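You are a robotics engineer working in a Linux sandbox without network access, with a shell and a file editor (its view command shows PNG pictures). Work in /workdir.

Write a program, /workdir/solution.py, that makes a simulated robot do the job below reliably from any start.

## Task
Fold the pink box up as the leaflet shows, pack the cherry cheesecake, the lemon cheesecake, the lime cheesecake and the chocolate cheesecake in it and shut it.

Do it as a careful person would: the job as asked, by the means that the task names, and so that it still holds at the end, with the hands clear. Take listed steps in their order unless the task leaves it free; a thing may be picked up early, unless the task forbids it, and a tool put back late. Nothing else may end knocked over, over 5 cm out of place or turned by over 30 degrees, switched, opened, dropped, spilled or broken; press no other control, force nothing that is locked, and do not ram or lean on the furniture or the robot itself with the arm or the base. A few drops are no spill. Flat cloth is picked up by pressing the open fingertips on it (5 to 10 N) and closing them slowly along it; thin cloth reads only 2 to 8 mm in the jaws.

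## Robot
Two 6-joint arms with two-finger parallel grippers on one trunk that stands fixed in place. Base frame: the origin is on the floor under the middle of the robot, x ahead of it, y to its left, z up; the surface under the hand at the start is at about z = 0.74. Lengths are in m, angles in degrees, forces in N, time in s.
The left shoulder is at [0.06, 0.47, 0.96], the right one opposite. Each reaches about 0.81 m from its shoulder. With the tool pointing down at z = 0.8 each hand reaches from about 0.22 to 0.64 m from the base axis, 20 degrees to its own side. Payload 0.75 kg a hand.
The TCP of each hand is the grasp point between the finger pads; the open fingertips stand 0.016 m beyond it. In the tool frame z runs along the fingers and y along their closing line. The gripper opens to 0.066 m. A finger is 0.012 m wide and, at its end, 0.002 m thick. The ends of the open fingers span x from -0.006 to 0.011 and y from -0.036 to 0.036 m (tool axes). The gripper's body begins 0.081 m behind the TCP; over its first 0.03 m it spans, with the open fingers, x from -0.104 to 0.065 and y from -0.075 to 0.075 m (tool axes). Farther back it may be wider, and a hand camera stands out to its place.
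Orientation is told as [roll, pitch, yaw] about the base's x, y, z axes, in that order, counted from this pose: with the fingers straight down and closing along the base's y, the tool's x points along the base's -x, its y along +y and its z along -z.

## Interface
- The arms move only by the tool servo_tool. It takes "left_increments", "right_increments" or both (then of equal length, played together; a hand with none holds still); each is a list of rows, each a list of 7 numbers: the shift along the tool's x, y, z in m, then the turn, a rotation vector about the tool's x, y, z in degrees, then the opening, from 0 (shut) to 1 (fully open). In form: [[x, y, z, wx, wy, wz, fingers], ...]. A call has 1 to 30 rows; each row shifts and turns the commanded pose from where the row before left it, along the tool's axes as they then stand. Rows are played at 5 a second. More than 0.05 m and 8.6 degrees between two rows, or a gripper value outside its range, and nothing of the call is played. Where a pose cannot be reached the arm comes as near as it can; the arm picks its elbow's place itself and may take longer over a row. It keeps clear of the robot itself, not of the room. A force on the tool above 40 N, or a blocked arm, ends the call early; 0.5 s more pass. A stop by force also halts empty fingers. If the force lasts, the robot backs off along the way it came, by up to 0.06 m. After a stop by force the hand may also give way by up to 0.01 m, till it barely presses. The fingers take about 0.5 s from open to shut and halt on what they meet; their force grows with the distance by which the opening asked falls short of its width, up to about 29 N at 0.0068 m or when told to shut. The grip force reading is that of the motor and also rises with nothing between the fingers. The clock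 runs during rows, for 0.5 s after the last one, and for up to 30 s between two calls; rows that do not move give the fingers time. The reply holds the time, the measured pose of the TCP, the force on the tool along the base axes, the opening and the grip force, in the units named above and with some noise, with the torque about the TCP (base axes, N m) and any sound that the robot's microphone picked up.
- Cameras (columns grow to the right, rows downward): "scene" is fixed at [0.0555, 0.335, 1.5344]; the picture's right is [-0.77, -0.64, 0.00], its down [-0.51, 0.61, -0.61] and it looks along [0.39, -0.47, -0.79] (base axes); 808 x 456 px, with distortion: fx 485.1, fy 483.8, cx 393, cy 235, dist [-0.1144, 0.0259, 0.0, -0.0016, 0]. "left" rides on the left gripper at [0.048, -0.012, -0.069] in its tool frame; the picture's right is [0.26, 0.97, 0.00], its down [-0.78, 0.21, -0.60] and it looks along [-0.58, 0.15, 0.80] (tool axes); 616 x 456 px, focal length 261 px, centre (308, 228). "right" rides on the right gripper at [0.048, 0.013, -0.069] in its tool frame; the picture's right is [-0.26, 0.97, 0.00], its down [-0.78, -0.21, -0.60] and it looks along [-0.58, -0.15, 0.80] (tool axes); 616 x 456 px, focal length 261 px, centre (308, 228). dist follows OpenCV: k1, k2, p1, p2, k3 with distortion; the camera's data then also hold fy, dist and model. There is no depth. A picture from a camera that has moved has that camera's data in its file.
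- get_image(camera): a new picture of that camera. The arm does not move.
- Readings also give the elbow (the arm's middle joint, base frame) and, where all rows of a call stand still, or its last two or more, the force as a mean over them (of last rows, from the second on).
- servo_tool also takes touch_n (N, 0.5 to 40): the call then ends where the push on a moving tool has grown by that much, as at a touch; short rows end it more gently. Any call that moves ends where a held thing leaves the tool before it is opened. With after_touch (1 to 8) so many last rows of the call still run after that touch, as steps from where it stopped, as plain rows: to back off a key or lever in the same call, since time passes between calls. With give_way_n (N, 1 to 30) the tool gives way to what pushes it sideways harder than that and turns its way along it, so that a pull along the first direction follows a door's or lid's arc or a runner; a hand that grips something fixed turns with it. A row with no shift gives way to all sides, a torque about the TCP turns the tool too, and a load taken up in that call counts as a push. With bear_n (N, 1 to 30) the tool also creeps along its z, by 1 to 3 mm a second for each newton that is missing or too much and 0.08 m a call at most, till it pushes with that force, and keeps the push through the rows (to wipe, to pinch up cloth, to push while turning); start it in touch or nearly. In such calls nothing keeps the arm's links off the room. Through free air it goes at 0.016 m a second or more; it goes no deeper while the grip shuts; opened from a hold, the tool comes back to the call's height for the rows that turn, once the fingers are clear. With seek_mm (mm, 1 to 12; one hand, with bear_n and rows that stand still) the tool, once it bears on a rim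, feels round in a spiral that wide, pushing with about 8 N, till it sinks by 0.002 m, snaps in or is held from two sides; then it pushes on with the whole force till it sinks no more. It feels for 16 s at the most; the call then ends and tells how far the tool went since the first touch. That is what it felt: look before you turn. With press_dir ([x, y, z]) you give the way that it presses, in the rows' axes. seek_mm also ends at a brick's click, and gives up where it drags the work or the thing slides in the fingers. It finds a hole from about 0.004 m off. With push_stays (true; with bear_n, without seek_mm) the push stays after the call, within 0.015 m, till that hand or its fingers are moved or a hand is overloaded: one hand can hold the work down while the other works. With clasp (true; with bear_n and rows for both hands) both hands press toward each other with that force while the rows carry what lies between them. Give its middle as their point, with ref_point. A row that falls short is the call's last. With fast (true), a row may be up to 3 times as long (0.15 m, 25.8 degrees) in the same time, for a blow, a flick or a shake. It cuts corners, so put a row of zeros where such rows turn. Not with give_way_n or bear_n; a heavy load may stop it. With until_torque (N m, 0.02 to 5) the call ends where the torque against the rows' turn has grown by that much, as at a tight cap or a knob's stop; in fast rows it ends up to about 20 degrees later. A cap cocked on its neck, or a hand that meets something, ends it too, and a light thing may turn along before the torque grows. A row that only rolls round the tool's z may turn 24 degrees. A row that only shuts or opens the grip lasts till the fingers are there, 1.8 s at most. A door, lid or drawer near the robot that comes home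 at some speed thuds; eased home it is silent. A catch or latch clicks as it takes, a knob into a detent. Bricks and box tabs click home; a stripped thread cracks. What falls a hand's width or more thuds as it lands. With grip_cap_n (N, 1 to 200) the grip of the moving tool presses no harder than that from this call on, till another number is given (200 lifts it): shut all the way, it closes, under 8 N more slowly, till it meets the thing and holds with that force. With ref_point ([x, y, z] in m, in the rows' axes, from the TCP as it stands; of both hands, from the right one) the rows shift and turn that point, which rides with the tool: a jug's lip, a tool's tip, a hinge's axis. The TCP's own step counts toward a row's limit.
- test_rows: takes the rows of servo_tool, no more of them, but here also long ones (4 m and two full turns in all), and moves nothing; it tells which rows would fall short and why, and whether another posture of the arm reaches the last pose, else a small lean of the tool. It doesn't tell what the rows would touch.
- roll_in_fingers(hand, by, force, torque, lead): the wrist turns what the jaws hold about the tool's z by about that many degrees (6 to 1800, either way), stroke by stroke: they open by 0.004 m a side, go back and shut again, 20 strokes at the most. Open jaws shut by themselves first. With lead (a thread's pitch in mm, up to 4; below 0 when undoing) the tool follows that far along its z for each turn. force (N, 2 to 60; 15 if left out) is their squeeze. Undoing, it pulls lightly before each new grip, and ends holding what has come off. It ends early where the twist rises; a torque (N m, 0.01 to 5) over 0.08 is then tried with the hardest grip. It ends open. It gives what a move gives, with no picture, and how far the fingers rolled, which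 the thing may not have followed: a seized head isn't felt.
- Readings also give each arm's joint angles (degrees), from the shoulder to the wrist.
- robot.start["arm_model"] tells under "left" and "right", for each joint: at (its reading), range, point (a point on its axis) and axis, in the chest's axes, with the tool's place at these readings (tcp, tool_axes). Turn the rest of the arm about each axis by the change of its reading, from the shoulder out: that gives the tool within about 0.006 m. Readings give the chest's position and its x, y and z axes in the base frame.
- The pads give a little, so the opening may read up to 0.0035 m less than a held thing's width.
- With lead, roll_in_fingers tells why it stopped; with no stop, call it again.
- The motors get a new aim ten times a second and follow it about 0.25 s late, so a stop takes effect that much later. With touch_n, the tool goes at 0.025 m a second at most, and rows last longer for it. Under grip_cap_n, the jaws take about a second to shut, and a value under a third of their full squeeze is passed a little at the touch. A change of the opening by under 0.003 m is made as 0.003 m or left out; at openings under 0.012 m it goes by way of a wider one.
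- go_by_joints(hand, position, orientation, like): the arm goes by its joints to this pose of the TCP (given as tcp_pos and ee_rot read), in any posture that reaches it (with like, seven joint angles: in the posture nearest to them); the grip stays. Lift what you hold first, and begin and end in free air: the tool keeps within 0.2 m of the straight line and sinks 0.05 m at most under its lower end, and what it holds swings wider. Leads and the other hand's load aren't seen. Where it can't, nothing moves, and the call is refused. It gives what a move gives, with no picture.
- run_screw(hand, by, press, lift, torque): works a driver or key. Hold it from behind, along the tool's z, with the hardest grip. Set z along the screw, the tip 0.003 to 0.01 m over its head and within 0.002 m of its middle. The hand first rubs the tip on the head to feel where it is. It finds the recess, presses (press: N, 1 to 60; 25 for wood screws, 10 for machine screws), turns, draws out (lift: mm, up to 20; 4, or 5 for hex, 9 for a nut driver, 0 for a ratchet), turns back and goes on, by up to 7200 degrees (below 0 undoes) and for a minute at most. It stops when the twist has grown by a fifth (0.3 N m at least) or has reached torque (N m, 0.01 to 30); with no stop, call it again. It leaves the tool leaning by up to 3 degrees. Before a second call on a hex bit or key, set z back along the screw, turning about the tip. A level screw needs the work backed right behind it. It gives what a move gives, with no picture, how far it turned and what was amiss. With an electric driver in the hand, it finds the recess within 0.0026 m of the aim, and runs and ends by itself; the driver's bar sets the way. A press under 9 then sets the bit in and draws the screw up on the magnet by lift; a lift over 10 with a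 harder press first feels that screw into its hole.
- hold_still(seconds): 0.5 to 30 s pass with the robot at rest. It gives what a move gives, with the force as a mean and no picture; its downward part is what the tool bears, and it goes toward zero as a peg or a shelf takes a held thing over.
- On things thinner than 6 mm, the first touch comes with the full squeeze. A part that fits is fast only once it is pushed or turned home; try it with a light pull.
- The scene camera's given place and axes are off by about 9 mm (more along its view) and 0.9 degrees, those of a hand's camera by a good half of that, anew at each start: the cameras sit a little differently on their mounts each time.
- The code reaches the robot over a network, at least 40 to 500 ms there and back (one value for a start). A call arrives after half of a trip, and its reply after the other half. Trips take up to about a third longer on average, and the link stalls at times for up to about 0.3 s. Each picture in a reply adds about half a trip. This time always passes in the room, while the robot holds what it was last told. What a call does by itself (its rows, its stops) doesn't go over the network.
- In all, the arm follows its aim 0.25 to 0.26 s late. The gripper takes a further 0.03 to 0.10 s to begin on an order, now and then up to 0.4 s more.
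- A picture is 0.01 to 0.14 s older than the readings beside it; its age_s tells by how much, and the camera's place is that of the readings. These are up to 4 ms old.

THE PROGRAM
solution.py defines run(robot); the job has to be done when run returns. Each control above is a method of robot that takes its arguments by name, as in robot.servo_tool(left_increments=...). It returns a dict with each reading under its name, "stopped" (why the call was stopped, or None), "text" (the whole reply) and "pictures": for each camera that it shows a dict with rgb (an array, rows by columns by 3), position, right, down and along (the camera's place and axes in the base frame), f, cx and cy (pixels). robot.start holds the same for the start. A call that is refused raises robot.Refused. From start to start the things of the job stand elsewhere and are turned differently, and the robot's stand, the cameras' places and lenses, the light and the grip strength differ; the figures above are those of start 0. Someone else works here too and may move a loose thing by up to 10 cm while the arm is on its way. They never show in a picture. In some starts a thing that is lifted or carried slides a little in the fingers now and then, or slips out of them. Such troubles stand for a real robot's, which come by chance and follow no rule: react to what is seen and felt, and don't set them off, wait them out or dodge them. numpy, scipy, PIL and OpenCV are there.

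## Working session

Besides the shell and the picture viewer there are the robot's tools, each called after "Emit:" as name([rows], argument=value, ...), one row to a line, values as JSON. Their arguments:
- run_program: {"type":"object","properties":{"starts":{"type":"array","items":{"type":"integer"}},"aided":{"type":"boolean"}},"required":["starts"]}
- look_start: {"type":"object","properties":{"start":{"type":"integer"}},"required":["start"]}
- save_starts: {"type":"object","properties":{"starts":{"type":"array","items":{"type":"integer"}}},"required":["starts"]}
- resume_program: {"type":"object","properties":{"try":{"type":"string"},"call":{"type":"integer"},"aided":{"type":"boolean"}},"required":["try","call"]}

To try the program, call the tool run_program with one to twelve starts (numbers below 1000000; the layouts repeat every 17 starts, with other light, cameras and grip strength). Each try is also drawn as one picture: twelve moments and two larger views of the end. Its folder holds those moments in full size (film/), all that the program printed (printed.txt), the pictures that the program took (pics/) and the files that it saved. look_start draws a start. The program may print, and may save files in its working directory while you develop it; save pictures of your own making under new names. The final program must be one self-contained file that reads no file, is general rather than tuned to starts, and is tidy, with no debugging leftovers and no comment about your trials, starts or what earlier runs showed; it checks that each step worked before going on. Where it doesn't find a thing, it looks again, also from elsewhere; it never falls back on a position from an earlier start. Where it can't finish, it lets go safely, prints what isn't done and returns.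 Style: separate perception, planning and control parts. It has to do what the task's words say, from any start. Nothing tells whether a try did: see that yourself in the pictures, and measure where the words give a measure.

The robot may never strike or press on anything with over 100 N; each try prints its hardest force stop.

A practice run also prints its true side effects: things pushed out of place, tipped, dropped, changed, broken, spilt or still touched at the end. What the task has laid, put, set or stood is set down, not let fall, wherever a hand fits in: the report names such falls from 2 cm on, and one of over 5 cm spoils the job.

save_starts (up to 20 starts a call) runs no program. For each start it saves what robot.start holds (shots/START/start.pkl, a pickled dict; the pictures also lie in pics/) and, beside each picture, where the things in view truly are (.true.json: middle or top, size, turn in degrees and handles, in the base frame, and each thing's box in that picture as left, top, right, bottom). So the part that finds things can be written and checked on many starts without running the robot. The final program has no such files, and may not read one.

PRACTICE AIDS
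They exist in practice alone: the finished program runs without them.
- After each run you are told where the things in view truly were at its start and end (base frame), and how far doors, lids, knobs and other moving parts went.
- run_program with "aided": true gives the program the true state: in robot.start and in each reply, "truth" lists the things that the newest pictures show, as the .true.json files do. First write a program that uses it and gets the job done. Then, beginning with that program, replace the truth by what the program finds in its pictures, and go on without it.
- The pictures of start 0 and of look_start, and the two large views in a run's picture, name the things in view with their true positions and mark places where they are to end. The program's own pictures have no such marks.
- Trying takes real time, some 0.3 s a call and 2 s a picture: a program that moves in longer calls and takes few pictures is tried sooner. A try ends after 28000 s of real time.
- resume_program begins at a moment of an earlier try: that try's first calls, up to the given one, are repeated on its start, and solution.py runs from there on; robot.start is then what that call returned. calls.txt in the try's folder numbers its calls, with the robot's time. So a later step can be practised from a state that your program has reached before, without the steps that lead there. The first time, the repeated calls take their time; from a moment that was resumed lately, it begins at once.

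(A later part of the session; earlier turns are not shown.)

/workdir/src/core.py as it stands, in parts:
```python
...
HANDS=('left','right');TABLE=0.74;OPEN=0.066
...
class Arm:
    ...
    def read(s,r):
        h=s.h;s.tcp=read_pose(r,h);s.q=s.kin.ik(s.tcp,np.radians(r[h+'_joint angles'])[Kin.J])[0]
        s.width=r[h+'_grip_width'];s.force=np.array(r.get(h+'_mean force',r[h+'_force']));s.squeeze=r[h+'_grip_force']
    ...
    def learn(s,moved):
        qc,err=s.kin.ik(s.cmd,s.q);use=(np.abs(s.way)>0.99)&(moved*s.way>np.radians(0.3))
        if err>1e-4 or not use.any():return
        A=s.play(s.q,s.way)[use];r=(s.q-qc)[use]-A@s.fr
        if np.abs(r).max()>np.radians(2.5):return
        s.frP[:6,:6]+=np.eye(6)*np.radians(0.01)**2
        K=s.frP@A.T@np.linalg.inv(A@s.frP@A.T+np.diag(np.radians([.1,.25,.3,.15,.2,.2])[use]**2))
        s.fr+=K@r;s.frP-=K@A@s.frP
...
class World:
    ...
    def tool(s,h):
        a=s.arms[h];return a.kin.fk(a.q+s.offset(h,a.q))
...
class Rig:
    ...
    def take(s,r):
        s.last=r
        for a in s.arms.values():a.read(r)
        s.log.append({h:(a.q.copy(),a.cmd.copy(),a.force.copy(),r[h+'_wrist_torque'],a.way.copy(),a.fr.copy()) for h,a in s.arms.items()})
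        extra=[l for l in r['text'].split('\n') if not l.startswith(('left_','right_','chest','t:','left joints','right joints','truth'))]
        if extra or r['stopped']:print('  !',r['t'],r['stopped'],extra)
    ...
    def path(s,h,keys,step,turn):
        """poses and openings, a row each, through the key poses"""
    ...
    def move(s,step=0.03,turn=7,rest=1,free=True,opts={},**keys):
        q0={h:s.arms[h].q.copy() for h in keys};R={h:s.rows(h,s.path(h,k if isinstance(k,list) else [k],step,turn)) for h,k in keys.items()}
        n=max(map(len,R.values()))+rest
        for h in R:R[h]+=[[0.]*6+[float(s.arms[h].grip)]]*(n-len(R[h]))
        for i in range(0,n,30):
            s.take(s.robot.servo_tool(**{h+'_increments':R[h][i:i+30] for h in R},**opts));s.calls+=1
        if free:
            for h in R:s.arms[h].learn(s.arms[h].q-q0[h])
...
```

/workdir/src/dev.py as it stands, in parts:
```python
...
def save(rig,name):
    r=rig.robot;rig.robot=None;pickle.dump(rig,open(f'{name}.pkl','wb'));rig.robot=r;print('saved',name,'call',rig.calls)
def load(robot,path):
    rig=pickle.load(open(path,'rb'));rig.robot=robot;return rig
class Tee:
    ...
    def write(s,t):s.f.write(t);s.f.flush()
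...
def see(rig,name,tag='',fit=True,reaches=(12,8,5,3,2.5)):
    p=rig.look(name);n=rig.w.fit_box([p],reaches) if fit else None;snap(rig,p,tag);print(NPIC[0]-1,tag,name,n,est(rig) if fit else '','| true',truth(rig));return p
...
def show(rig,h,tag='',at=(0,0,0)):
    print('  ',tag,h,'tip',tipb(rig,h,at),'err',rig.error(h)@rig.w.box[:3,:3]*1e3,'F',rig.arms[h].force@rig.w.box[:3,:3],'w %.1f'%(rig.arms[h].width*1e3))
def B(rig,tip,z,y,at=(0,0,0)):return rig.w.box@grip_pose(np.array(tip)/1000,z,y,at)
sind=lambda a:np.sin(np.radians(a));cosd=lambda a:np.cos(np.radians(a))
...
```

```bash
cd /workdir; cat src/base.py src/boxmodel.py
```

```text
import numpy as np, pickle, cv2, os, time
from scipy.spatial.transform import Rotation as Rot
DOWN=np.diag([-1.,1.,-1.])
def rot(v): return Rot.from_rotvec(v).as_matrix()
def rotvec(R): return Rot.from_matrix(R).as_rotvec()
def rpy2R(rpy): return Rot.from_euler('xyz',rpy,degrees=True).as_matrix()@DOWN
def pose(R=np.eye(3),p=(0,0,0)):
    T=np.eye(4);T[:3,:3]=R;T[:3,3]=p;return T
def inv(T): return pose(T[:3,:3].T,-T[:3,:3].T@T[:3,3])
def read_pose(r,h): return pose(rpy2R(r[h+'_ee_rot']),r[h+'_tcp_pos'])
def cam_pose(c):
    R=np.array([c['right'],c['down'],c['along']]).T
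    u,_,v=np.linalg.svd(R); return pose(u@v,c['position'])
class Kin:
    J=[0,1,3,4,5,6]
    def __init__(s,st,h):
        m=st['arm_model'][h];C=pose(np.array(st['chest axes']).T,st['chest position'])
        C=pose(np.eye(3),[0,0,0.96])
        s.q0=np.radians(m['at'])[s.J];s.lim=np.radians(m['range'])[s.J]
        s.pt=np.array(m['point'])[s.J]+C[:3,3];s.ax=np.array(m['axis'])[s.J];s.ax/=np.linalg.norm(s.ax,axis=1)[:,None]
        u,_,v=np.linalg.svd(np.array(m['tool_axes']).T)
        s.T0=C@pose(u@v,m['tcp'])
    def fk(s,q,jac=False):
        T=np.eye(4);A=[];P=[]
        for a,p,d in zip(s.ax,s.pt,q-s.q0):
            A.append(T[:3,:3]@a);P.append(T[:3,:3]@p+T[:3,3]);R=cv2.Rodrigues(a*d)[0];T=T@pose(R,p-R@p)
        T=T@s.T0
        if not jac:return T
        A=np.array(A);P=np.array(P)
        return T,np.vstack([np.cross(A,T[:3,3]-P).T,A.T]),P
    def ik(s,T,q):
        q=q.copy()
        for _ in range(60):
            F,J,_p=s.fk(q,True);e=np.r_[T[:3,3]-F[:3,3],cv2.Rodrigues(T[:3,:3]@F[:3,:3].T)[0].ravel()]
            if np.abs(e).max()<1e-6:break
            d=np.linalg.solve(J.T@J+1e-6*np.eye(6),J.T@e);q+=d*min(1,0.3/np.abs(d).max())
            q=np.clip(q,s.lim[:,0],s.lim[:,1])
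        return q,np.abs(e).max()
from base import *
CARD=0.003
def _mirror(half): return half+[(-x,y) for x,y in half[::-1]]
def _panels():
    """name -> (parent, hinge point, hinge axis, convex pieces), flat, in mm"""
    P={'base':(None,(0,0),(0,0,0),[_mirror([(81.5,-79),(81.5,79)])]),
       'front':('base',(0,-79),(-1,0,0),[_mirror([(83,-128.3),(83,-79)])]),
       'top':('front',(0,-128.3),(-1,0,0),[_mirror([(79.5,-134.8),(79.5,-128.3)])]),
       'inner':('top',(0,-134.8),(-1,0,0),[_mirror([(76.5,-182.5),(79.5,-134.8)])]+
                [[(s*29,-182.5),(s*30,-185.7),(s*60,-185.7),(s*61,-182.5)] for s in(1,-1)]),
       'back':('base',(0,79),(1,0,0),[_mirror([(81.5,79),(81.5,128.3)])]),
       'lid':('back',(0,128.3),(1,0,0),[_mirror([(77.1,128.3),(77.1,276.2)])]),
       'flap':('lid',(0,276.2),(1,0,0),[_mirror([(72,276.2),(60.5,317)])])}
    for s,n in((1,'R'),(-1,'L')):
        f=lambda q:[[(s*x,y) for x,y in q]]
        P['side'+n]=('base',(s*81.5,0),(0,-s,0),f([(81.5,-75.75),(130.7,-75.75),(130.7,75.75),(81.5,75.75)]))
        P['fear'+n]=('side'+n,(0,-75.75),(-1,0,0),f([(85,-75.75),(85,-135.5),(119,-135.5),(129,-116),(129,-75.75)]))
        P['bear'+n]=('side'+n,(0,75.75),(1,0,0),f([(85,75.75),(129,75.75),(129,114),(119,133),(85,133)]))
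        P['wing'+n]=('lid',(s*77.1,0),(0,-s,0),f([(77.1,135.5),(85,137),(92,142),(103,154),(117.5,181),(117.5,254),(77.1,269.5)]))
    return P
PANELS=_panels();NAMES=list(PANELS);IDX={n:i for i,n in enumerate(NAMES)}
SLOTS=[[(s*26.5,-75),(s*63,-75),(s*63,-70),(s*26.5,-70)] for s in(1,-1)]
def _ccw(q):
    q=np.array(q,float)/1000
    return q if np.sum(q[:,0]*np.roll(q[:,1],-1)-q[:,1]*np.roll(q[:,0],-1))>0 else q[::-1]
def _chain(n): return [] if PANELS[n][0] is None else _chain(PANELS[n][0])+[IDX[n]]
MOVES=np.array([[j in _chain(n) for j in range(len(NAMES))] for n in NAMES],float)
def build():
    global PIECES,EDGE
    PIECES=[];rows=[]
    for i,n in enumerate(NAMES):
        for q,hole in [(q,False) for q in PANELS[n][3]]+[(q,True) for q in SLOTS if n=='base']:
            q=_ccw(q);d=np.roll(q,-1,0)-q;L=np.linalg.norm(d,axis=1);d/=L[:,None];out=np.c_[d[:,1],-d[:,0],0*L]
            if not hole:
                PIECES.append((i,np.vstack([out,[0,0,1],[0,0,-1]]),np.r_[np.sum(out[:,:2]*q,1),CARD,0],q))
            for a,e,l,o in zip(q,d,L,out):
                k=max(1,int(l/0.004))
                for t in (np.arange(k)+.5)/k*l:
                    for z,f in((0,-1),(CARD,1)): rows.append([i,*(a+e*t),z,*e,0,*(-o if hole else o),f,hole])
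    EDGE=np.array(rows)
build()
def frames(ang):
    """pose of every panel (flat coordinates -> box frame); ang in radians, ordered as NAMES"""
    F=[np.eye(4)];H=[(np.zeros(3),np.zeros(3))]
    for n,a in zip(NAMES[1:],ang[1:]):
        par,p,ax,_=PANELS[n];p=np.array([p[0]/1000,p[1]/1000,CARD/2]);ax=np.array(ax,float)
        R=cv2.Rodrigues(ax*a)[0];G=F[IDX[par]]
        F.append(G@pose(R,p-R@p));H.append((G[:3,:3]@p+G[:3,3],G[:3,:3]@ax))
    return np.array(F),np.array(H)
def angles(**deg):
    a=np.zeros(len(NAMES))
    for k,v in deg.items():a[IDX[k]]=np.radians(v)
    return a
def cast(F,eye,dirs):
    """depth factor and panel of the first hit of each ray (inf, -1 for none)"""
    best=np.full(len(dirs),np.inf);who=np.full(len(dirs),-1)
    for i,N,c,_ in PIECES:
        Nw=N@F[i,:3,:3].T;gap=c-Nw@(eye-F[i,:3,3]);den=dirs@Nw.T
        den[np.abs(den)<1e-12]=1e-12;t=gap/den
        lo=np.where(den<0,t,0).max(1);hi=np.where(den>0,t,np.inf).min(1)
        hit=(lo<hi)&(lo<best);best[hit]=lo[hit];who[hit]=i
    return best,who
class Picture:
    def __init__(s,c):
        s.rgb=np.asarray(c['rgb'],np.float32);s.given=cam_pose(c);s.h,s.w=s.rgb.shape[:2]
        s.f=np.array([c['f'],c.get('fy',c['f'])]);s.c=np.array([c['cx'],c['cy']])-0.5
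        s.dist=np.array(c['dist'],float) if c.get('dist') is not None else None
        s.soft=cv2.GaussianBlur(s.rgb,(0,0),0.7)
        b=cv2.GaussianBlur(s.rgb,(0,0),1.0);L=np.log(b+4)
        s.pink=L[...,0]+L[...,2]-2*L[...,1];s.lum=b[...,0]
    def pixel(s,X):
        x=X[...,:2]/np.maximum(X[...,2:],1e-3)
        if s.dist is not None:
            k1,k2,p1,p2,k3=s.dist;r=np.minimum(np.sum(x*x,-1),2.0);a,b=x[...,0],x[...,1]
            x=x*(1+k1*r+k2*r*r+k3*r**3)[...,None]+np.stack([2*p1*a*b+p2*(r+2*a*a),p1*(r+2*b*b)+2*p2*a*b],-1)
        return x*s.f+s.c
    def ray(s,uv):
        x=(np.asarray(uv,float)-s.c)/s.f
        if s.dist is not None: x=cv2.undistortPoints(x.reshape(-1,1,2),np.eye(3),s.dist).reshape(x.shape)
        return np.concatenate([x,np.ones(x.shape[:-1]+(1,))],-1)
    def at(s,img,uv):
        m=uv.reshape(len(uv),-1,2).astype(np.float32)
        o=cv2.remap(img,m[...,0],m[...,1],cv2.INTER_LINEAR,borderMode=cv2.BORDER_REPLICATE)
        return o.reshape(uv.shape[:-1]+img.shape[2:])
    def inside(s,uv,m=2): return (uv[...,0]>m)&(uv[...,1]>m)&(uv[...,0]<s.w-1-m)&(uv[...,1]<s.h-1-m)
def contours(pic,C,ang):
    """visible outline points of the card as seen by a camera at C (box frame)"""
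    F,H=frames(ang);k=EDGE[:,0].astype(int);R=F[k,:3,:3];eye=C[:3,3]
    X=np.einsum('nij,nj->ni',R,EDGE[:,1:4])+F[k,:3,3];E=np.einsum('nij,nj->ni',R,EDGE[:,4:7])
    O=np.einsum('nij,nj->ni',R,EDGE[:,7:10]);N=R[:,:,2]*EDGE[:,10:11];V=eye-X
    keep=(np.sum(O*V,1)>0)!=(np.sum(N*V,1)>0)
    Xc=-V@C[:3,:3];uv=pic.pixel(Xc);keep&=(Xc[:,2]>0.03)&pic.inside(uv,4)&(np.abs(Xc[:,:2]).max(1)<1.3*Xc[:,2])
    X,E,O,N,V,k,Xc,uv,hole=(a[keep] for a in(X,E,O,N,V,k,Xc,uv,EDGE[:,11]>0))
    m=np.cross(V,E);m/=np.linalg.norm(m,axis=1)[:,None]+1e-12;m*=np.sign(np.sum(m*(O+N),1))[:,None]
    t=pic.pixel(Xc+1e-4*E@C[:3,:3])-uv;tl=np.linalg.norm(t,axis=1)+1e-12;n=np.c_[t[:,1],-t[:,0]]/tl[:,None]
    gain=np.sum(n*(pic.pixel(Xc+1e-4*m@C[:3,:3])-uv),1)/1e-4;n*=np.sign(gain)[:,None];gain=np.abs(gain)+1e-6
    d=np.vstack([-V,-V+m*(1.0/gain)[:,None],-V+m*(3.0/gain)[:,None]]);dep,who=cast(F,eye,d);dep=dep.reshape(3,-1);who=who.reshape(3,-1)
    dist=np.linalg.norm(V,axis=1);clear=(1-dep[0])*dist<0.0007
    outer=(who[1]<0)&(who[2]<0)|hole&(who[2]==0)&(gain>900)
    step=~outer&~hole&((np.minimum(dep[1],dep[2])-1)*dist>0.006)&(who[1]>=0)&(who[2]>=0)
    ok=clear&(outer|step)&(tl*gain**-1/1e-4>0.25)
    return dict(X=X[ok],m=m[ok],n=n[ok],uv=uv[ok],gain=gain[ok],k=k[ok],outer=outer[ok],H=H,dist=dist[ok])
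def search(pic,c,reach,level):
    """offset (px) of the picture's edge from each outline point, and its weight"""
    s=np.arange(-reach-3,reach+3.01,0.5);uv=c['uv'][:,None]+s[None,:,None]*c['n'][:,None]
    if not len(uv):return np.zeros(0),np.zeros(0)
    pk=pic.at(pic.pink,uv);lum=pic.at(pic.lum,uv);col=pic.at(pic.soft,uv);good=pic.inside(uv,1)&(lum>level[1])
    i=np.arange(6,len(s)-6);both=good[:,i-5]&good[:,i+5]&good[:,i]
    near=np.exp(-0.5*(s[i]/(reach*0.8))**2)
    drop=np.clip(pk[:,i-3]-pk[:,i+3],0,None)*(pk[:,i-5]>level[0])*(pk[:,i+5]<level[0]-0.08)*both
    g=np.log(lum+4);g2=np.log(col[...,0]+4);jump=np.abs(g2[:,i-2]-g2[:,i+2])*(pk[:,i-5]>level[0])*(pk[:,i+5]>level[0])*both
    score=np.where(c['outer'][:,None],drop,jump);j=np.argmax(score*near,1);r=np.arange(len(j));best=score[r,j];j=j+6
    a,b=col[r,j-5],col[r,j+5];w=col[r[:,None],j[:,None]+np.arange(-5,6)]
    mix=np.einsum('nsc,nc->ns',w-b[:,None],a-b)/(np.sum((a-b)**2,1)[:,None]+1e-6)
    mix=np.clip(mix,0,1);off=s[j-5]+0.5*(mix.sum(1)-0.5)
    off=np.where(c['outer'],off,s[j])
    weight=np.where(c['outer'],best>0.12,0.5*(best>0.05))
    return off,weight
def levels(pic):
    """pinkness above which a pixel is card, and brightness below which it is the robot"""
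    lit=pic.lum>0.3*np.percentile(pic.lum,90)
    v=pic.pink[lit];h,e=np.histogram(v,np.arange(0.2,0.56,0.02));peak=e[np.argmax(h)]+0.01
    card=lit&(np.abs(pic.pink-peak)<0.06)
    return peak-0.13,0.25*np.median(pic.lum[card]) if card.any() else 30
def refine(pic,C,ang,free=(),reaches=(12,8,5,3,2,2),prior=None):
    """camera pose in the box frame and fold angles that put the outline on the picture's edges"""
    C=C.copy();ang=ang.copy();level=levels(pic);fi=[IDX[n] for n in free];C0=C.copy();a0=ang.copy()
    W=np.diag(1/np.r_[[0.03]*3,[0.15]*3,[0.5]*len(fi)]**2)
    for reach in reaches:
        c=contours(pic,C,ang);off,w=search(pic,c,reach,level)
        J=np.c_[-c['m'],-np.cross(c['X']-C[:3,3],c['m'])]
        for j in fi: J=np.c_[J,np.sum(np.cross(c['H'][j,1],c['X']-c['H'][j,0])*c['m'],1)*MOVES[c['k'],j]]
        J=J*c['gain'][:,None];d=np.zeros(J.shape[1]);now=np.r_[C[:3,3]-C0[:3,3],rotvec(C[:3,:3]@C0[:3,:3].T),(ang-a0)[fi]]
        for it in range(6):
            r=off-J@d;u=w/(1+(r/(reach/4*(2 if it==0 else 1)))**2)**2
            A=J.T@(J*u[:,None])+W;d=np.linalg.solve(A,J.T@(u*off)-W@now)
        C[:3,3]+=d[:3];C[:3,:3]=rot(d[3:6])@C[:3,:3];ang[fi]+=d[6:]
    r=off-J@d
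    return C,ang,dict(c=c,r=r,w=w,n=int(np.sum((w>0)&(np.abs(r)<1))),of=len(r),rms=float(np.sqrt(np.mean(r[(w>0)&(np.abs(r)<1.5)]**2))),cov=np.linalg.inv(A))
def draw(pic,C,ang,z=2,fit=None):
    o=cv2.resize(np.clip(pic.rgb[...,::-1]*1.15,0,255).astype(np.uint8),None,fx=z,fy=z,interpolation=cv2.INTER_CUBIC)
    c=contours(pic,C,ang)
    for uv,ou in zip(c['uv'],c['outer']): cv2.circle(o,tuple(((uv+.5)*z-.5).round().astype(int)),1,(0,255,0) if ou else (255,255,0),-1)
    return o
```

```bash
cd /workdir; cat src/core.py
```

```text
from boxmodel import *
HANDS=('left','right');TABLE=0.74;OPEN=0.066
TIP=np.array([0.0025,0,0.016])
def unit(v): v=np.asarray(v,float);return v/np.linalg.norm(v)
def apply(T,p): return np.asarray(p,float)@T[:3,:3].T+T[:3,3]
def cuboid(x,y,z): return np.array([(a,b,c) for a in x for b in y for c in z],float)/1000
def hand_parts(h,width):
    """convex pieces of a gripper in its tool frame"""
    blade=np.vstack([cuboid((-2.4,7.4),(0,1.8),(16,)),cuboid((-24,29),(5,25),(-44,))])
    heel=np.vstack([cuboid((-24,29),(5,25),(-44,)),cuboid((-20,25),(5,34),(-80,))])
    P=[(p+[0,width/2,0])*[1,s,1] for s in(1,-1) for p in(blade,heel)];y=13 if h=='right' else -13
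    return P+[cuboid((-24,28),(-75,75),(-81,-118)),cuboid((40,65),(y-11,y+11),(-66,-88)),cuboid((-108,-55),(-23,23),(-95,-150)),cuboid((-36,26),(-26,26),(-118,-215))]
class Arm:
    """kinematics by the readings, the commanded pose, and the joints' play"""
    def __init__(s,st,h):
        s.h=h;s.kin=Kin(st,h);s.cmd=read_pose(st,h);s.q=s.kin.q0.copy();s.grip=1.0;s.read(st)
        s.aim=s.q.copy();s.way=np.zeros(6);s.mount=inv(s.tcp)@cam_pose(st['pictures'][h])
        s.fr=np.radians(np.r_[np.zeros(6),0.17,1.1,0.47,0.15,0.25,0.18,0.5,3.0,1.7,0.25])
        s.frP=np.diag(np.radians(np.r_[[0.2]*3,[0.5]*3,0.05,0.25,0.12,0.05,0.08,0.05,0.2,1,0.5,0.2])**2);s.origin=s.cmd[:3,3].copy()
    def read(s,r):
        h=s.h;s.tcp=read_pose(r,h);s.q=s.kin.ik(s.tcp,np.radians(r[h+'_joint angles'])[Kin.J])[0]
        s.width=r[h+'_grip_width'];s.force=np.array(r.get(h+'_mean force',r[h+'_force']));s.squeeze=r[h+'_grip_force']
    def play(s,q,way):
        """matrix that takes the friction figures to (reading - command) of each joint"""
        T,J,P=s.kin.fk(q,True);far=np.hypot(*(P[4]-P[1])[:2])-0.45;G=np.eye(6);G[:3,3:]=np.cross(np.eye(3),T[:3,3]-s.origin).T
        A=np.zeros((6,16));A[:,:6]=np.linalg.solve(J.T@J+1e-4*np.eye(6),J.T@G);A[:,6:12]=-np.diag(way)
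        A[1,12:15]=1,far,-way[1]*far;A[2,15]=1
        return A
    def learn(s,moved):
        qc,err=s.kin.ik(s.cmd,s.q);use=(np.abs(s.way)>0.99)&(moved*s.way>np.radians(0.3))
        if err>1e-4 or not use.any():return
        A=s.play(s.q,s.way)[use];r=(s.q-qc)[use]-A@s.fr
        if np.abs(r).max()>np.radians(2.5):return
        s.frP[:6,:6]+=np.eye(6)*np.radians(0.01)**2
        K=s.frP@A.T@np.linalg.inv(A@s.frP@A.T+np.diag(np.radians([.1,.25,.3,.15,.2,.2])[use]**2))
        s.fr+=K@r;s.frP-=K@A@s.frP
SL={'left':0,'right':18};SC=36;BX=42;AN=47
class World:
    """one Kalman filter for the arms' errors, the cameras' mounts, the box's pose and its folds"""
    WANDER=np.radians([0.25,0.25,0.3,0.45,0.45,0.4])
    def __init__(s,st,arms):
        s.arms=arms;n=AN+len(NAMES);s.x=np.zeros(n);s.x[BX+2]=TABLE
        hand=np.r_[np.radians([1.5,1.2,1.2,3,3,3]),s.WANDER,0.004,0.004,0.007,[0.006]*3]
        s.P=np.diag(np.r_[hand,hand,[0.01]*3,[0.012]*3,0.03,0.03,0.0005,0.15,1e-5,[1e-4]*len(NAMES)]**2)
        s.seen={h:arms[h].q.copy() for h in HANDS};s.scene=cam_pose(st['pictures']['scene'])
    @property
    def ang(s):return s.x[AN:]
    @property
    def box(s):return pose(rot([0,0,s.x[BX+3]]),s.x[BX:BX+3])
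    def deg(s,n):return float(np.degrees(s.ang[IDX[n]]))
    def offset(s,h,q):
        i=SL[h];return s.x[i:i+6]+s.x[i+6:i+12]*s.keep(h,q)
    def keep(s,h,q):return np.exp(-np.linalg.norm(q-s.seen[h])/1.2)
    def tool(s,h):
        a=s.arms[h];return a.kin.fk(a.q+s.offset(h,a.q))
    def drift(s,h):
        q=s.arms[h].q;k=s.keep(h,q);i=slice(SL[h]+6,SL[h]+12)
        s.x[i]*=k;s.P[i]*=k;s.P[:,i]*=k;s.P[i,i]+=np.diag(s.WANDER**2*(1-k*k)+np.radians(0.03)**2);s.seen[h]=q.copy()
    def loosen(s,i,sigma,value=None):
        s.P[i,i]+=sigma**2
        if value is not None:
            s.P[i]=0;s.P[:,i]=0;s.P[i,i]=sigma**2;s.x[i]=value
    def nudge(s,shift,turn):
        for i,v in((BX,shift),(BX+1,shift),(BX+3,turn)):s.loosen(i,v)
    def expect(s,n,deg,sigma):s.loosen(AN+IDX[n],np.radians(sigma),np.radians(deg))
    def camera(s,name,q=None):
        """true pose of a camera, and its change with the state"""
        J=np.zeros((6,len(s.x)))
        if name=='scene':T,i=s.scene,SC
        else:
            a=s.arms[name];k=SL[name];F,Jq,P=a.kin.fk(q+s.x[k:k+6]+s.x[k+6:k+12],True);T=F@a.mount;i=k+12
        C=T@pose(rot(s.x[i+3:i+6]),s.x[i:i+3]);J[:3,i:i+3]=T[:3,:3];J[3:,i+3:i+6]=T[:3,:3]
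        if name!='scene':J[:,k:k+6]=J[:,k+6:k+12]=np.vstack([np.cross(Jq[3:].T,C[:3,3]-P).T,Jq[3:]])
        return C,J
    def shot(s,name,c):
        pic=Picture(c);pic.name=name;pic.q=None;pic.level=levels(pic)
        if name!='scene':
            a=s.arms[name];pic.q=a.kin.ik(pic.given@inv(a.mount),a.q)[0];s.drift(name)
        C,_=s.camera(name,pic.q);m=np.zeros((pic.h,pic.w),np.uint8)
        for h in HANDS:
            T=inv(C)@s.tool(h)
            for part in hand_parts(h,s.arms[h].width)[:2 if False else 8]:
                X=apply(T,part)
                if h==name and len(part)==8 and X[:,2].min()<0.012:continue
                if X[:,2].min()>0.005:cv2.fillConvexPoly(m,cv2.convexHull(np.clip(pic.pixel(X),-3000,3000).astype(np.int32)),1)
        pic.robot=cv2.dilate(m,np.ones((5,5),np.uint8))>0;pic.lum=np.where(pic.robot&(pic.pink<pic.level[0]),0,pic.lum).astype(np.float32)
        return pic
    def solve(s,measure,reaches,noise):
        """iterated robust update; measure(reach) gives the Jacobian, the offsets and the weights"""
        x0=s.x.copy();W=np.linalg.inv(s.P)
        for reach in reaches:
            J,off,w=measure(reach);d=np.zeros(len(x0));sig=max(noise,reach/5)
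            for it in range(6):
                r=off-J@d;u=w/(1+(r/(reach/4*(2 if it==0 else 1)))**2)**2/sig**2
                A=J.T@(J*u[:,None])+W;d=np.linalg.solve(A,J.T@(u*off)-W@(s.x-x0))
            s.x+=d
        s.P=np.linalg.inv(A);s.P=(s.P+s.P.T)/2
        return off-J@d,w
    def fit_box(s,pics,reaches=(12,8,5,3,2.5)):
        def one(pic,reach):
            C,Jc=s.camera(pic.name,pic.q);B=s.box;c=contours(pic,inv(B)@C,s.ang);off,w=search(pic,c,reach,pic.level)
            X=apply(B,c['X']);m=c['m']@B[:3,:3].T;J=-np.c_[m,np.cross(X-C[:3,3],m)]@Jc
            J[:,BX:BX+3]=m;J[:,BX+3]=np.cross(X-B[:3,3],m)[:,2]
            J[:,AN:]=np.einsum('njc,nc->nj',np.cross(c['H'][None,:,1],c['X'][:,None]-c['H'][None,:,0]),c['m'])*MOVES[c['k']]
            pic.c_last=c;pic.open=pic.at(pic.lum,c['uv']+2*c['n'])>pic.level[1] if len(off) else w>0
            return J*c['gain'][:,None],off,w
        r,w=s.solve(lambda reach:[np.concatenate(a) for a in zip(*(one(p,reach) for p in pics))],reaches,1.2)
        hit=(w>0)&(np.abs(r)<1.2);k=np.concatenate([p.c_last['k'] for p in pics]);op=np.concatenate([p.open&p.c_last['outer'] for p in pics])
        s.support={n:(int(np.sum(hit&(k==i))),int(np.sum((op|hit)&(k==i)))) for i,n in enumerate(NAMES)}
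        return int(np.sum(hit&op)),int(op.sum())
    def fit_fingers(s,pic):
        h=pic.name;a=s.arms[h];i=SL[h]+12;X=[];D=[];O=[];mm=lambda x,y,z,g:np.array([x,g*(a.width*500+y),z])/1000
        for g in(1,-1):
            for p,q,t,o in(((7.4,FT,16),FO,np.linspace(.08,.75,14),(1,0,0)),((FB,0,16),FI,np.linspace(.08,1.2,18),(-1,-g,0)),((7.4,0,16),(FB,0,16),np.linspace(.25,.8,6),(0,-g,.3))):
                p,q=mm(*p,g),mm(*q,g);X+=list(p+t[:,None]*(q-p));D+=[q-p]*len(t);O+=[o]*len(t)
        X,D,O=np.array(X),np.array(D),np.array(O,float);red=pic.soft[...,0].copy()
        def view(m,Y):return pic.pixel(apply(inv(a.mount@pose(rot(m[3:]),m[:3])),Y))
        def measure(reach):
            m=s.x[i:i+6];u=view(m,X);t=view(m,X+0.01*D)-u;n=np.c_[t[:,1],-t[:,0]];n/=np.linalg.norm(n,axis=1)[:,None]
            n*=np.sign(np.sum(n*(view(m,X+1e-3*O)-u),1))[:,None]
            st=np.arange(-reach-3,reach+3.01,.5);l=pic.at(red,u[:,None]+st[None,:,None]*n[:,None]);k=np.arange(6,len(st)-6)
            sc=np.log((l[:,k+4]+10)/(l[:,k-4]+10))*(l[:,k+4]>60);j=sc.argmax(1);r=np.arange(len(j));ok=sc[r,j]>.45;j+=6
            lo,hi=l[r,j-6],l[r,j+6];mix=np.clip((l[r[:,None],j[:,None]+np.arange(-6,7)]-hi[:,None])/(lo-hi+1e-6)[:,None],0,1)
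            J=np.zeros((len(X),len(s.x)));J[:,i:i+6]=np.array([np.sum((view(m+e,X)-u)*n,1)/1e-6 for e in np.eye(6)*1e-6]).T
            return J,st[j-6]+.5*(mix.sum(1)-.5),ok*1.0
        r,w=s.solve(measure,(45,30,20,12,6,3),0.6)
        return float(np.mean((w>0)&(np.abs(r)<0.8)))
    def silhouette(s,pic,C,F,k=4):
        m=np.zeros((pic.h//k,pic.w//k),np.uint8);T=inv(C)@F
        for i,_,_,q in PIECES:
            X=q@T[i,:3,:2].T+T[i,:3,3]+T[i,:3,2]*CARD/2
            if X[:,2].max()>0.03:cv2.fillConvexPoly(m,np.clip((pic.pixel(X)+.5)/k*8-4,-3e4,3e4).astype(np.int32),1,shift=3)
        return m
    def evidence(s,pic,k=4):
        e=np.where(pic.lum<pic.level[1],0,np.where(pic.pink>pic.level[0],1,-1)).astype(np.float32)
        return cv2.resize(e,(pic.w//k,pic.h//k),interpolation=cv2.INTER_AREA)
    def find_box(s,pics,spread=(0.12,0.12,0.6)):
        """coarse search of the box's place by its silhouette"""
        F=frames(s.ang)[0];V=[(p,s.camera(p.name,p.q)[0],s.evidence(p)) for p in pics];rng=np.random.default_rng(0)
        score=lambda b:sum(float(np.sum(e*s.silhouette(p,inv(pose(rot([0,0,b[2]]),[b[0],b[1],TABLE]))@C,F))) for p,C,e in V)
        B=s.x[[BX,BX+1,BX+3]]+rng.uniform(-1,1,(200,3))*spread;B[0]=s.x[[BX,BX+1,BX+3]];S=np.array([score(b) for b in B]);sp=np.array(spread)/3
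        for it in range(9):
            top=np.argsort(-S)[:8];N=B[top][rng.integers(0,8,50)]+rng.normal(size=(50,3))*sp;sp*=0.65
            B=np.vstack([B[top],N]);S=np.r_[S[top],[score(b) for b in N]]
        for i,v,sg in zip((BX,BX+1,BX+3),B[np.argmax(S)],(0.03,0.03,0.15)):s.loosen(i,sg,v)
        return S.max()
FT,FB,FO,FI=1.75,-2.43,(15.43,19.41,-24),(-16.77,3.91,-24)
class Rig:
    def __init__(s,robot,st):
        s.robot=robot;s.arms={h:Arm(st,h) for h in HANDS};s.w=World(st,s.arms);s.last=st
        s.goal={h:s.w.tool(h) for h in HANDS};s.calls=0;s.log=[]
    def take(s,r):
        s.last=r
        for a in s.arms.values():a.read(r)
        s.log.append({h:(a.q.copy(),a.cmd.copy(),a.force.copy(),r[h+'_wrist_torque'],a.way.copy(),a.fr.copy()) for h,a in s.arms.items()})
        extra=[l for l in r['text'].split('\n') if not l.startswith(('left_','right_','chest','t:','left joints','right joints','truth'))]
        if extra or r['stopped']:print('  !',r['t'],r['stopped'],extra)
    def look(s,name):
        r=s.robot.get_image(camera=name);s.calls+=1;s.truth=r.get('truth')
        return s.w.shot(name,r['pictures'][name])
    def joints(s,h,T,q):
        q,err=s.arms[h].kin.ik(T,q+s.w.offset(h,q));return q-s.w.offset(h,q),err
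    def path(s,h,keys,step,turn):
        """poses and openings, a row each, through the key poses"""
        A=s.goal[h];g0=s.arms[h].grip;out=[]
        for key in keys:
            B,g=key if isinstance(key,tuple) else (key,g0);g=g0 if g is None else g
            a,b=apply(A,TIP),apply(B,TIP);rv=rotvec(B[:3,:3]@A[:3,:3].T)
            n=int(np.ceil(max(np.linalg.norm(b-a)/step,np.degrees(np.linalg.norm(rv))/turn,abs(g-g0)*OPEN/max(step,0.004)/2,1e-6)))
            for t in np.arange(1,n+1)/n:
                R=rot(rv*t)@A[:3,:3];out.append((pose(R,a+(b-a)*t-R@TIP),g0+(g-g0)*t))
            A,g0=B,g
        return out
    def rows(s,h,path):
        a=s.arms[h];rows=[]
        for T,g in path:
            q,err=s.joints(h,T,a.aim)
            if err>2e-3:raise RuntimeError(f'{h} cannot reach {T[:3,3].round(3)} {err:.3f}')
            a.way=np.clip(a.way+(q-a.aim)/np.radians(0.12),-1,1);a.aim=q
            C=a.kin.fk(q-a.play(q,a.way)@a.fr);D=inv(a.cmd)@C;v=rotvec(D[:3,:3])
            k=int(max(np.linalg.norm(D[:3,3])/0.049,np.degrees(np.linalg.norm(v))/8.5))+1
            for i in range(k):rows.append([float(x) for x in(*(rot(-v*i/k)@D[:3,3]/k),*np.degrees(v/k),np.clip(g,0,1))])
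            a.cmd=C;a.grip=g;s.goal[h]=T
        return rows
    def move(s,step=0.03,turn=7,rest=1,free=True,opts={},**keys):
        q0={h:s.arms[h].q.copy() for h in keys};R={h:s.rows(h,s.path(h,k if isinstance(k,list) else [k],step,turn)) for h,k in keys.items()}
        n=max(map(len,R.values()))+rest
        for h in R:R[h]+=[[0.]*6+[float(s.arms[h].grip)]]*(n-len(R[h]))
        for i in range(0,n,30):
            s.take(s.robot.servo_tool(**{h+'_increments':R[h][i:i+30] for h in R},**opts));s.calls+=1
        if free:
            for h in R:s.arms[h].learn(s.arms[h].q-q0[h])
    def error(s,h):return apply(s.w.tool(h),TIP)-apply(s.goal[h],TIP)
def grip_pose(tip,z,y,at=(0,0,0)):
    """tool pose with fingers along z, closing along y, and the point at (from between the tips) on tip"""
    z=unit(z);x=unit(np.cross(y,z));R=np.c_[x,np.cross(z,x),z];return pose(R,np.asarray(tip,float)-R@(TIP+at))
from scipy.spatial import ConvexHull
import functools
@functools.lru_cache(maxsize=200)
def hand_shape(h,mm):
    """points along a gripper's edges, which piece each is on, and the pieces' faces"""
    pts=[];who=[];faces=[]
    for i,p in enumerate(hand_parts(h,mm/1000)):
        H=ConvexHull(p);faces.append(np.unique(H.equations.round(6),axis=0))
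        for a,b in {tuple(sorted(e)) for t in H.simplices for e in((t[0],t[1]),(t[1],t[2]),(t[0],t[2]))}:
            e=np.linspace(p[a],p[b],int(np.linalg.norm(p[a]-p[b])/(0.008 if i in(0,2) else 0.015))+2);pts.append(e);who+=[i]*len(e)
    pts,k=np.unique(np.vstack(pts).round(5),axis=0,return_index=True)
    return pts,np.array(who)[k],faces
def box_gap(X,lo,hi):
    d=np.maximum(np.array(lo)-X,X-np.array(hi));return np.linalg.norm(np.maximum(d,0),axis=1)+np.minimum(d.max(1),0)
def hand_gap(X,h,T,width):
    Y=apply(inv(T),X);return np.min([(Y@f[:,:3].T+f[:,3]).max(1) for f in hand_shape(h,round(width*1000))[2]],0)
def card_gap(X,F):
    """distance of the points from each panel"""
    g=np.full((len(NAMES),len(X)),np.inf)
    for i,N,c,_ in PIECES:g[i]=np.minimum(g[i],(apply(inv(F[i]),X)@N.T-c).max(1))
    return g
def gaps(rig,h,T,width=None):
    a=rig.arms[h];pts,who,_=hand_shape(h,round((a.width if width is None else width)*1000));X=apply(T,pts);o='left' if h=='right' else 'right'
    body=(who!=0)&(who!=2);cg=card_gap(apply(inv(rig.w.box),X[body]),frames(rig.w.ang)[0]).min(1)
    return dict(table=round(1e3*(X[body,2].min()-TABLE)),plat=round(1e3*box_gap(X,(-.3,-.6,0),(0.18,.6,.833)).min()),other=round(1e3*hand_gap(X,o,rig.goal[o],rig.arms[o].width).min()),card=(round(1e3*cg.min()),NAMES[cg.argmin()]))
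```

```bash
cd /workdir; cat src/dev.py
```

```text
from core import *
import sys
np.set_printoptions(precision=1,suppress=True,linewidth=200)
SHORT={'pink box right side':'sideR','pink box left side':'sideL','pink box right back ear':'bearR','pink box left back ear':'bearL','pink box right front ear':'fearR','pink box left front ear':'fearL','pink box back wall':'back','pink box front wall':'front','pink box inner wall':'inner','pink box wall top':'top','pink box lid':'lid','pink box lid flap':'flap','pink box right lid wing':'wingR','pink box left lid wing':'wingL'}
def truth(rig,tr=None):
    tr=tr or rig.truth or [];o={SHORT[t['name']]:t['now'] for t in tr if t['name'] in SHORT and abs(t['now'])>0.5}
    b=[t for t in tr if t['name']=='pink box']
    return (f"box {b[0]['centre']} {b[0]['yaw']} tilt {b[0]['tilt']} " if b else '')+str(o)
def est(rig):
    w=rig.w;return f"est {w.x[BX:BX+2].round(4).tolist()} {np.degrees(w.x[BX+3]):.1f} "+str({n:round(w.deg(n),1) for n in NAMES if abs(w.deg(n))>0.5})
def save(rig,name):
    r=rig.robot;rig.robot=None;pickle.dump(rig,open(f'{name}.pkl','wb'));rig.robot=r;print('saved',name,'call',rig.calls)
def load(robot,path):
    rig=pickle.load(open(path,'rb'));rig.robot=robot;return rig
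class Tee:
    def __init__(s):s.f=open('out.txt','w')
    def write(s,t):s.f.write(t);s.f.flush()
    def flush(s):pass
if '/runs/' in os.getcwd():sys.stdout=Tee()
NPIC=[0]
def snap(rig,pic,tag=''):
    w=rig.w;C=inv(w.box)@w.camera(pic.name,pic.q)[0];o=draw(pic,C,w.ang,1)
    cv2.putText(o,f'{NPIC[0]} {tag}',(5,20),0,.6,(255,255,255),2);cv2.imwrite(f'v{NPIC[0]:02d}.png',o);NPIC[0]+=1
def see(rig,name,tag='',fit=True,reaches=(12,8,5,3,2.5)):
    p=rig.look(name);n=rig.w.fit_box([p],reaches) if fit else None;snap(rig,p,tag);print(NPIC[0]-1,tag,name,n,est(rig) if fit else '','| true',truth(rig));return p
def tipb(rig,h,at=(0,0,0)):return apply(inv(rig.w.box),apply(rig.w.tool(h),TIP+at))*1e3
def show(rig,h,tag='',at=(0,0,0)):
    print('  ',tag,h,'tip',tipb(rig,h,at),'err',rig.error(h)@rig.w.box[:3,:3]*1e3,'F',rig.arms[h].force@rig.w.box[:3,:3],'w %.1f'%(rig.arms[h].width*1e3))
def B(rig,tip,z,y,at=(0,0,0)):return rig.w.box@grip_pose(np.array(tip)/1000,z,y,at)
sind=lambda a:np.sin(np.radians(a));cosd=lambda a:np.cos(np.radians(a))
def survey(robot):
    st=robot.start;rig=Rig(robot,st);w=rig.w
    w.x[BX:BX+2]=0.43,-0.18;w.x[BX+3]=np.pi
    P=[w.shot(n,st['pictures'][n]) for n in('right','scene')]
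    print('fingers',w.fit_fingers(P[0]));w.find_box(P);print(est(rig))
    print(w.fit_box(P,(30,20,12,8,5,3,2.5)),est(rig));rig.goal={h:w.tool(h) for h in HANDS}
    return rig
```

View /workdir/start0/pics/000_scene.png

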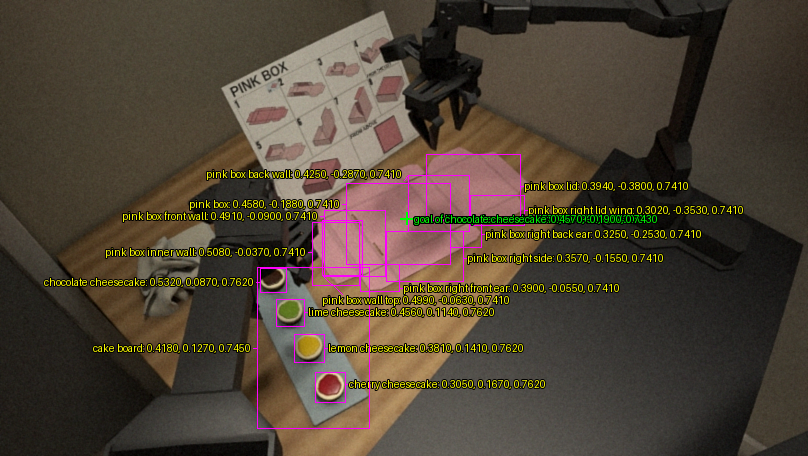

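```bash
cd /workdir; ls start0 start0/pics pics shots/16 shots/16/pics tmp runs/007_start16; cat runs/007_start16/calls.txt | cut -c1-200; cat runs/007_start16/out.txt | cut -c1-220
```

```text
pics:

runs/007_start16:
a.pkl
b.pkl
calls.txt
film
film.png
out.txt
pics
printed.txt
solution.py
v00.png
v01.png
v02.png
v03.png
v04.png
v05.png
v06.png
v07.png
v08.png
v09.png
v10.png
v11.png
v12.png
v13.png

shots/16:
pics
start.pkl

shots/16/pics:
000_left.json
000_left.png
000_left.true.json
000_right.json
000_right.png
000_right.true.json
000_scene.json
000_scene.png
000_scene.true.json

start0:
pics

start0/pics:
000_left.json
000_left.png
000_right.json
000_right.png
000_scene.json
000_scene.png

tmp:
an1.py
an2.py
an3.py
an4.py
an5.py
an6.py
an7.py
an8.py
an9.py
cal.pkl
env.py
fing.py
geo.py
ik.py
m1.png
m2.png
mont.py
poses.npy
rect.py
1 5.2 s servo_tool
2 5.3 s get_image
3 5.8 s get_image
4 7.5 s servo_tool
5 7.7 s get_image
6 11.5 s servo_tool
7 11.7 s get_image
8 13.8 s servo_tool
9 15.3 s servo_tool
10 16.8 s servo_tool
11 18.2 s servo_tool
12 19.5 s servo_tool
13 20.8 s servo_tool
14 22.3 s servo_tool
15 22.5 s get_image
16 24.2 s servo_tool
17 24.4 s get_image
18 26.5 s servo_tool
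19 28.0 s servo_tool
20 29.5 s servo_tool
21 30.8 s servo_tool
22 32.1 s servo_tool
23 33.4 s servo_tool
24 35.2 s servo_tool
25 36.6 s servo_tool
26 38.1 s servo_tool
27 39.5 s servo_tool
28 41.0 s servo_tool
29 41.2 s get_image
30 43.1 s servo_tool
31 44.6 s servo_tool
32 44.8 s get_image
33 46.7 s servo_tool
34 46.9 s get_image
35 49.3 s servo_tool
36 49.5 s get_image
37 51.7 s servo_tool
38 51.9 s get_image
39 54.7 s servo_tool
40 54.9 s get_image
41 57.2 s servo_tool
42 57.4 s get_image
43 68.2 s hold_still
44 68.4 s get_image
fingers 0.9736842105263158
est [0.4146, -0.1625] 185.5 {}
(563, 620) est [0.3965, -0.1397] 185.8 {}
fingers 1.0
1  right (204, 214) est [0.4001, -0.144] 185.6 {} | true box [0.397, -0.145, 0.741] -174.0 tilt 0 {}
2  left (148, 167) est [0.4013, -0.1453] 185.5 {} | true box [0.397, -0.145, 0.741] -174.0 tilt 0 {}
    left tip [  5.5 -55.9  30.6] err [4.4 0.6 0.6] F [-0.2  1.2  1.5] w 66.1
3  right (148, 174) est [0.4009, -0.1456] 185.5 {} | true box [0.397, -0.145, 0.741] -174.0 tilt 0 {}
    right tip [138.6  39.1 100. ] err [-1.  -0.9  0.2] F [-1.1 -1.5  2. ] w 66.1
   15 left tip [ -1.1 -55.   15.7] err [-1.1 -0.   0.7] F [ 2.3 -4.4  2.3] w 66.1
   8 left tip [ -0.9 -55.3   8.6] err [-0.9 -0.3  0.6] F [ 2.8 -4.4  2.5] w 66.1
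   3 left tip [ -1.8 -54.1   3.9] err [-1.7  0.9  0.9] F [ 2.8 -4.9  3.9] w 66.1
   0 left tip [ -2.1 -53.3   4. ] err [-2.1  1.6  4. ] F [ 2.2 -3.9  4.6] w 66.1
   -3 left tip [ -3.2 -51.1   4.1] err [-3.2  3.9  7.2] F [ 2.5 -4.   6.6] w 66.1
   -6 left tip [ -3.5 -50.5   4. ] err [-3.5  4.4 10.1] F [ 2.5 -3.9  7.5] w 66.1
   -10 left tip [ -4.6 -48.1   3.9] err [-4.6  6.8 14. ] F [ 2.  -3.2  9.5] w 66.1
4  left (101, 121) est [0.4008, -0.1455] 185.6 {} | true box [0.398, -0.146, 0.741] -174.0 tilt 0 {}
   -10 left tip [ -4.8 -48.7   3.2] err [-4.6  6.2 13.3] F [ 1.9 -3.2  9.5] w 66.1
5  right (81, 107) est [0.4002, -0.146] 185.5 {} | true box [0.398, -0.146, 0.741] -174.0 tilt 0 {}
    right tip [142.9  35.6  20.4] err [ 3.5 -4.1  0.5] F [-0.9 -0.5  2.2] w 66.1
saved a call 17
[{'table': 7, 'plat': 130, 'other': 46, 'card': (4, 'inner')}, {'table': 75, 'plat': 29, 'other': 49, 'card': (72, 'bearR')}]
   10 right tip [142.3  40.3  11.1] err [2.3 0.3 1. ] F [-0.4 -0.5  1.6] w 66.1
   5 right tip [142.1  41.8   5. ] err [ 2.1  1.7 -0.2] F [0.5 0.1 2.1] w 66.1
   2 right tip [141.3  41.4   1.7] err [ 1.3  1.2 -0.4] F [ 0.4 -0.   2.1] w 66.1
   0 right tip [141.1  41.4   1.4] err [1.1 1.3 1.3] F [ 3.9  3.1 10.9] w 66.1
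   -2 right tip [141.   41.4   1.4] err [1.  1.2 3.3] F [ 7.8  6.  19.9] w 66.1
   -4 right tip [140.9  41.4   1.3] err [0.9 1.2 5.3] F [ 7.7  5.  24.4] w 66.1
   135 right tip [140.8  41.3   1.3] err [5.7 0.4 3. ] F [16.7 10.1 21.5] w 66.1
   132 right tip [140.7  41.2   1.2] err [8.6 0.3 2.8] F [20.7 12.1 25.8] w 66.1
   129 right tip [140.6  41.3   1.2] err [11.5  0.3  2.7] F [25.5 11.2 28.2] w 66.1
  ! 39.5 stopped in row 4 (right hand): the force on the tool passed its limit at 40 N (the readings are from after the stop); the commanded pose is now the measured one ['stops so far: 1, the hardest at 40 N', 'stopped 
   126 right tip [140.9  41.3   1.4] err [14.8  0.2  2.8] F [25.8 12.2 27.1] w 66.1
  ! 41.0 None ['stops so far: 1, the hardest at 40 N']
   123 right tip [141.   41.2   1.5] err [17.9  0.1  2.9] F [5.8 2.  6.5] w 66.1
6  right None  | true box [0.398, -0.146, 0.741] -174.0 tilt 0 {}
  ! 43.1 None ['stops so far: 1, the hardest at 40 N']
   5 right tip [141.4  42.6   8. ] err [16.   1.5  3.7] F [-2.7 -2.9 -2.9] w 66.1
  ! 44.6 None ['stops so far: 1, the hardest at 40 N']
   10 right tip [143.5  44.5  12.1] err [18.6  3.4  3.6] F [ 0.6  0.4 -3.3] w 66.1
7 10 right None  | true box [0.398, -0.146, 0.741] -174.0 tilt 0 {}
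  ! 46.7 None ['stops so far: 1, the hardest at 40 N']
   20 right tip [137.8  41.2  20.2] err [14.9  0.3  4.5] F [ 0.7  0.  -2.9] w 66.1
8 20 right None  | true box [0.398, -0.146, 0.741] -174.0 tilt 0 {}
  ! 49.3 None ['stops so far: 1, the hardest at 40 N']
   40 right tip [128.8  40.5  30.3] err [15.8 -0.5  3.3] F [ 0.8  1.  -3.3] w 66.1
9 40 right None  | true box [0.398, -0.146, 0.741] -174.0 tilt 0 {}
  ! 51.7 None ['stops so far: 1, the hardest at 40 N']
   60 right tip [117.1  39.8  39.9] err [15.  -1.3  3.7] F [ 1.2  0.5 -3.4] w 66.1
10 60 right None  | true box [0.398, -0.146, 0.741] -174.0 tilt 0 {}
  ! 54.7 None ['stops so far: 1, the hardest at 40 N']
   90 right tip [98.5 37.8 44.8] err [16.9 -3.1  3.1] F [3.8 3.3 0.6] w 66.1
11 90 right None  | true box [0.398, -0.146, 0.741] -174.0 tilt 0 {}
  ! 57.2 None ['stops so far: 1, the hardest at 40 N']
12  right None  | true box [0.398, -0.146, 0.741] -174.0 tilt 0 {}
13  right None  | true box [0.398, -0.146, 0.741] -174.0 tilt 0 {}
    left tip [ -5.9 -47.9   3.5] err [-5.2  7.4 13.5] F [0.4 0.1 1.1] w 66.1
saved b call 43
```

```bash
cd /workdir; python3 - <<'E'
import re
s=open('src/core.py').read()
s=s.replace("""        extra=[l for l in r['text'].split('\\n') if not l.startswith(('left_','right_','chest','t:','left joints','right joints','truth'))]
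        if extra or r['stopped']:print('  !',r['t'],r['stopped'],extra)
""","""        extra=[l for l in r['text'].split('\\n') if not l.startswith(('left_','right_','chest','t:','left joints','right joints','truth','stops so far'))]
        if extra or r['stopped']:print('  !',r['t'],extra)
        if r['stopped']:
            for h in HANDS:s.resync(h)
    def resync(s,h):
        a=s.arms[h];a.cmd=a.tcp.copy();a.aim=a.q.copy();s.goal[h]=s.w.tool(h)
""")
s=s.replace("""            s.take(s.robot.servo_tool(**{h+'_increments':R[h][i:i+30] for h in R},**opts));s.calls+=1
""","""            s.take(s.robot.servo_tool(**{h+'_increments':R[h][i:i+30] for h in R},**opts));s.calls+=1
            if s.last['stopped']:return False
""")
s=s.replace("""            for h in R:s.arms[h].learn(s.arms[h].q-q0[h])
""","""            for h in R:s.arms[h].learn(s.arms[h].q-q0[h])
        return True
""")
open('src/core.py','w').write(s)
E
cat > solution.py <<'E'
import sys;sys.path.insert(0,'/workdir/src')
from dev import *
def run(robot):
    rig=load(robot,'/workdir/runs/007_start16/a.pkl');w=rig.w
    zl=(0,sind(45),-cosd(45));yl=(-1,0,0);atl=(0.005,0,0)
    al=10;zr=(-sind(al),0,-cosd(al));yr=(1,0,0);at=(0,0.033,0)
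    for z in(10,5,3,2.3):
        rig.move(right=B(rig,(138,40,z),zr,yr,at),step=0.003,rest=2,free=z>4);show(rig,'right',z,at)
    for x in(135,132,130,128,126):
        rig.move(right=B(rig,(x,40,2.3),zr,yr,at),step=0.002,rest=2,free=False);show(rig,'right',x,at)
    see(rig,'right',fit=False)
    for a in(5,10,20,40,60,90):
        r=45 if a<30 else 43
        rig.move(right=B(rig,(81.5+r*cosd(a),40,2+r*sind(a)),zr,yr,at),step=0.003,rest=2,free=False);show(rig,'right',a,at)
        see(rig,'right',str(a),fit=False)
    save(rig,'b')
    rig.move(right=B(rig,(140,40,50),zr,yr,at),step=0.01);see(rig,'right',fit=False)
    robot.hold_still(seconds=10);see(rig,'right',fit=False);show(rig,'left','',atl)
E
```

```text
(no output)
```

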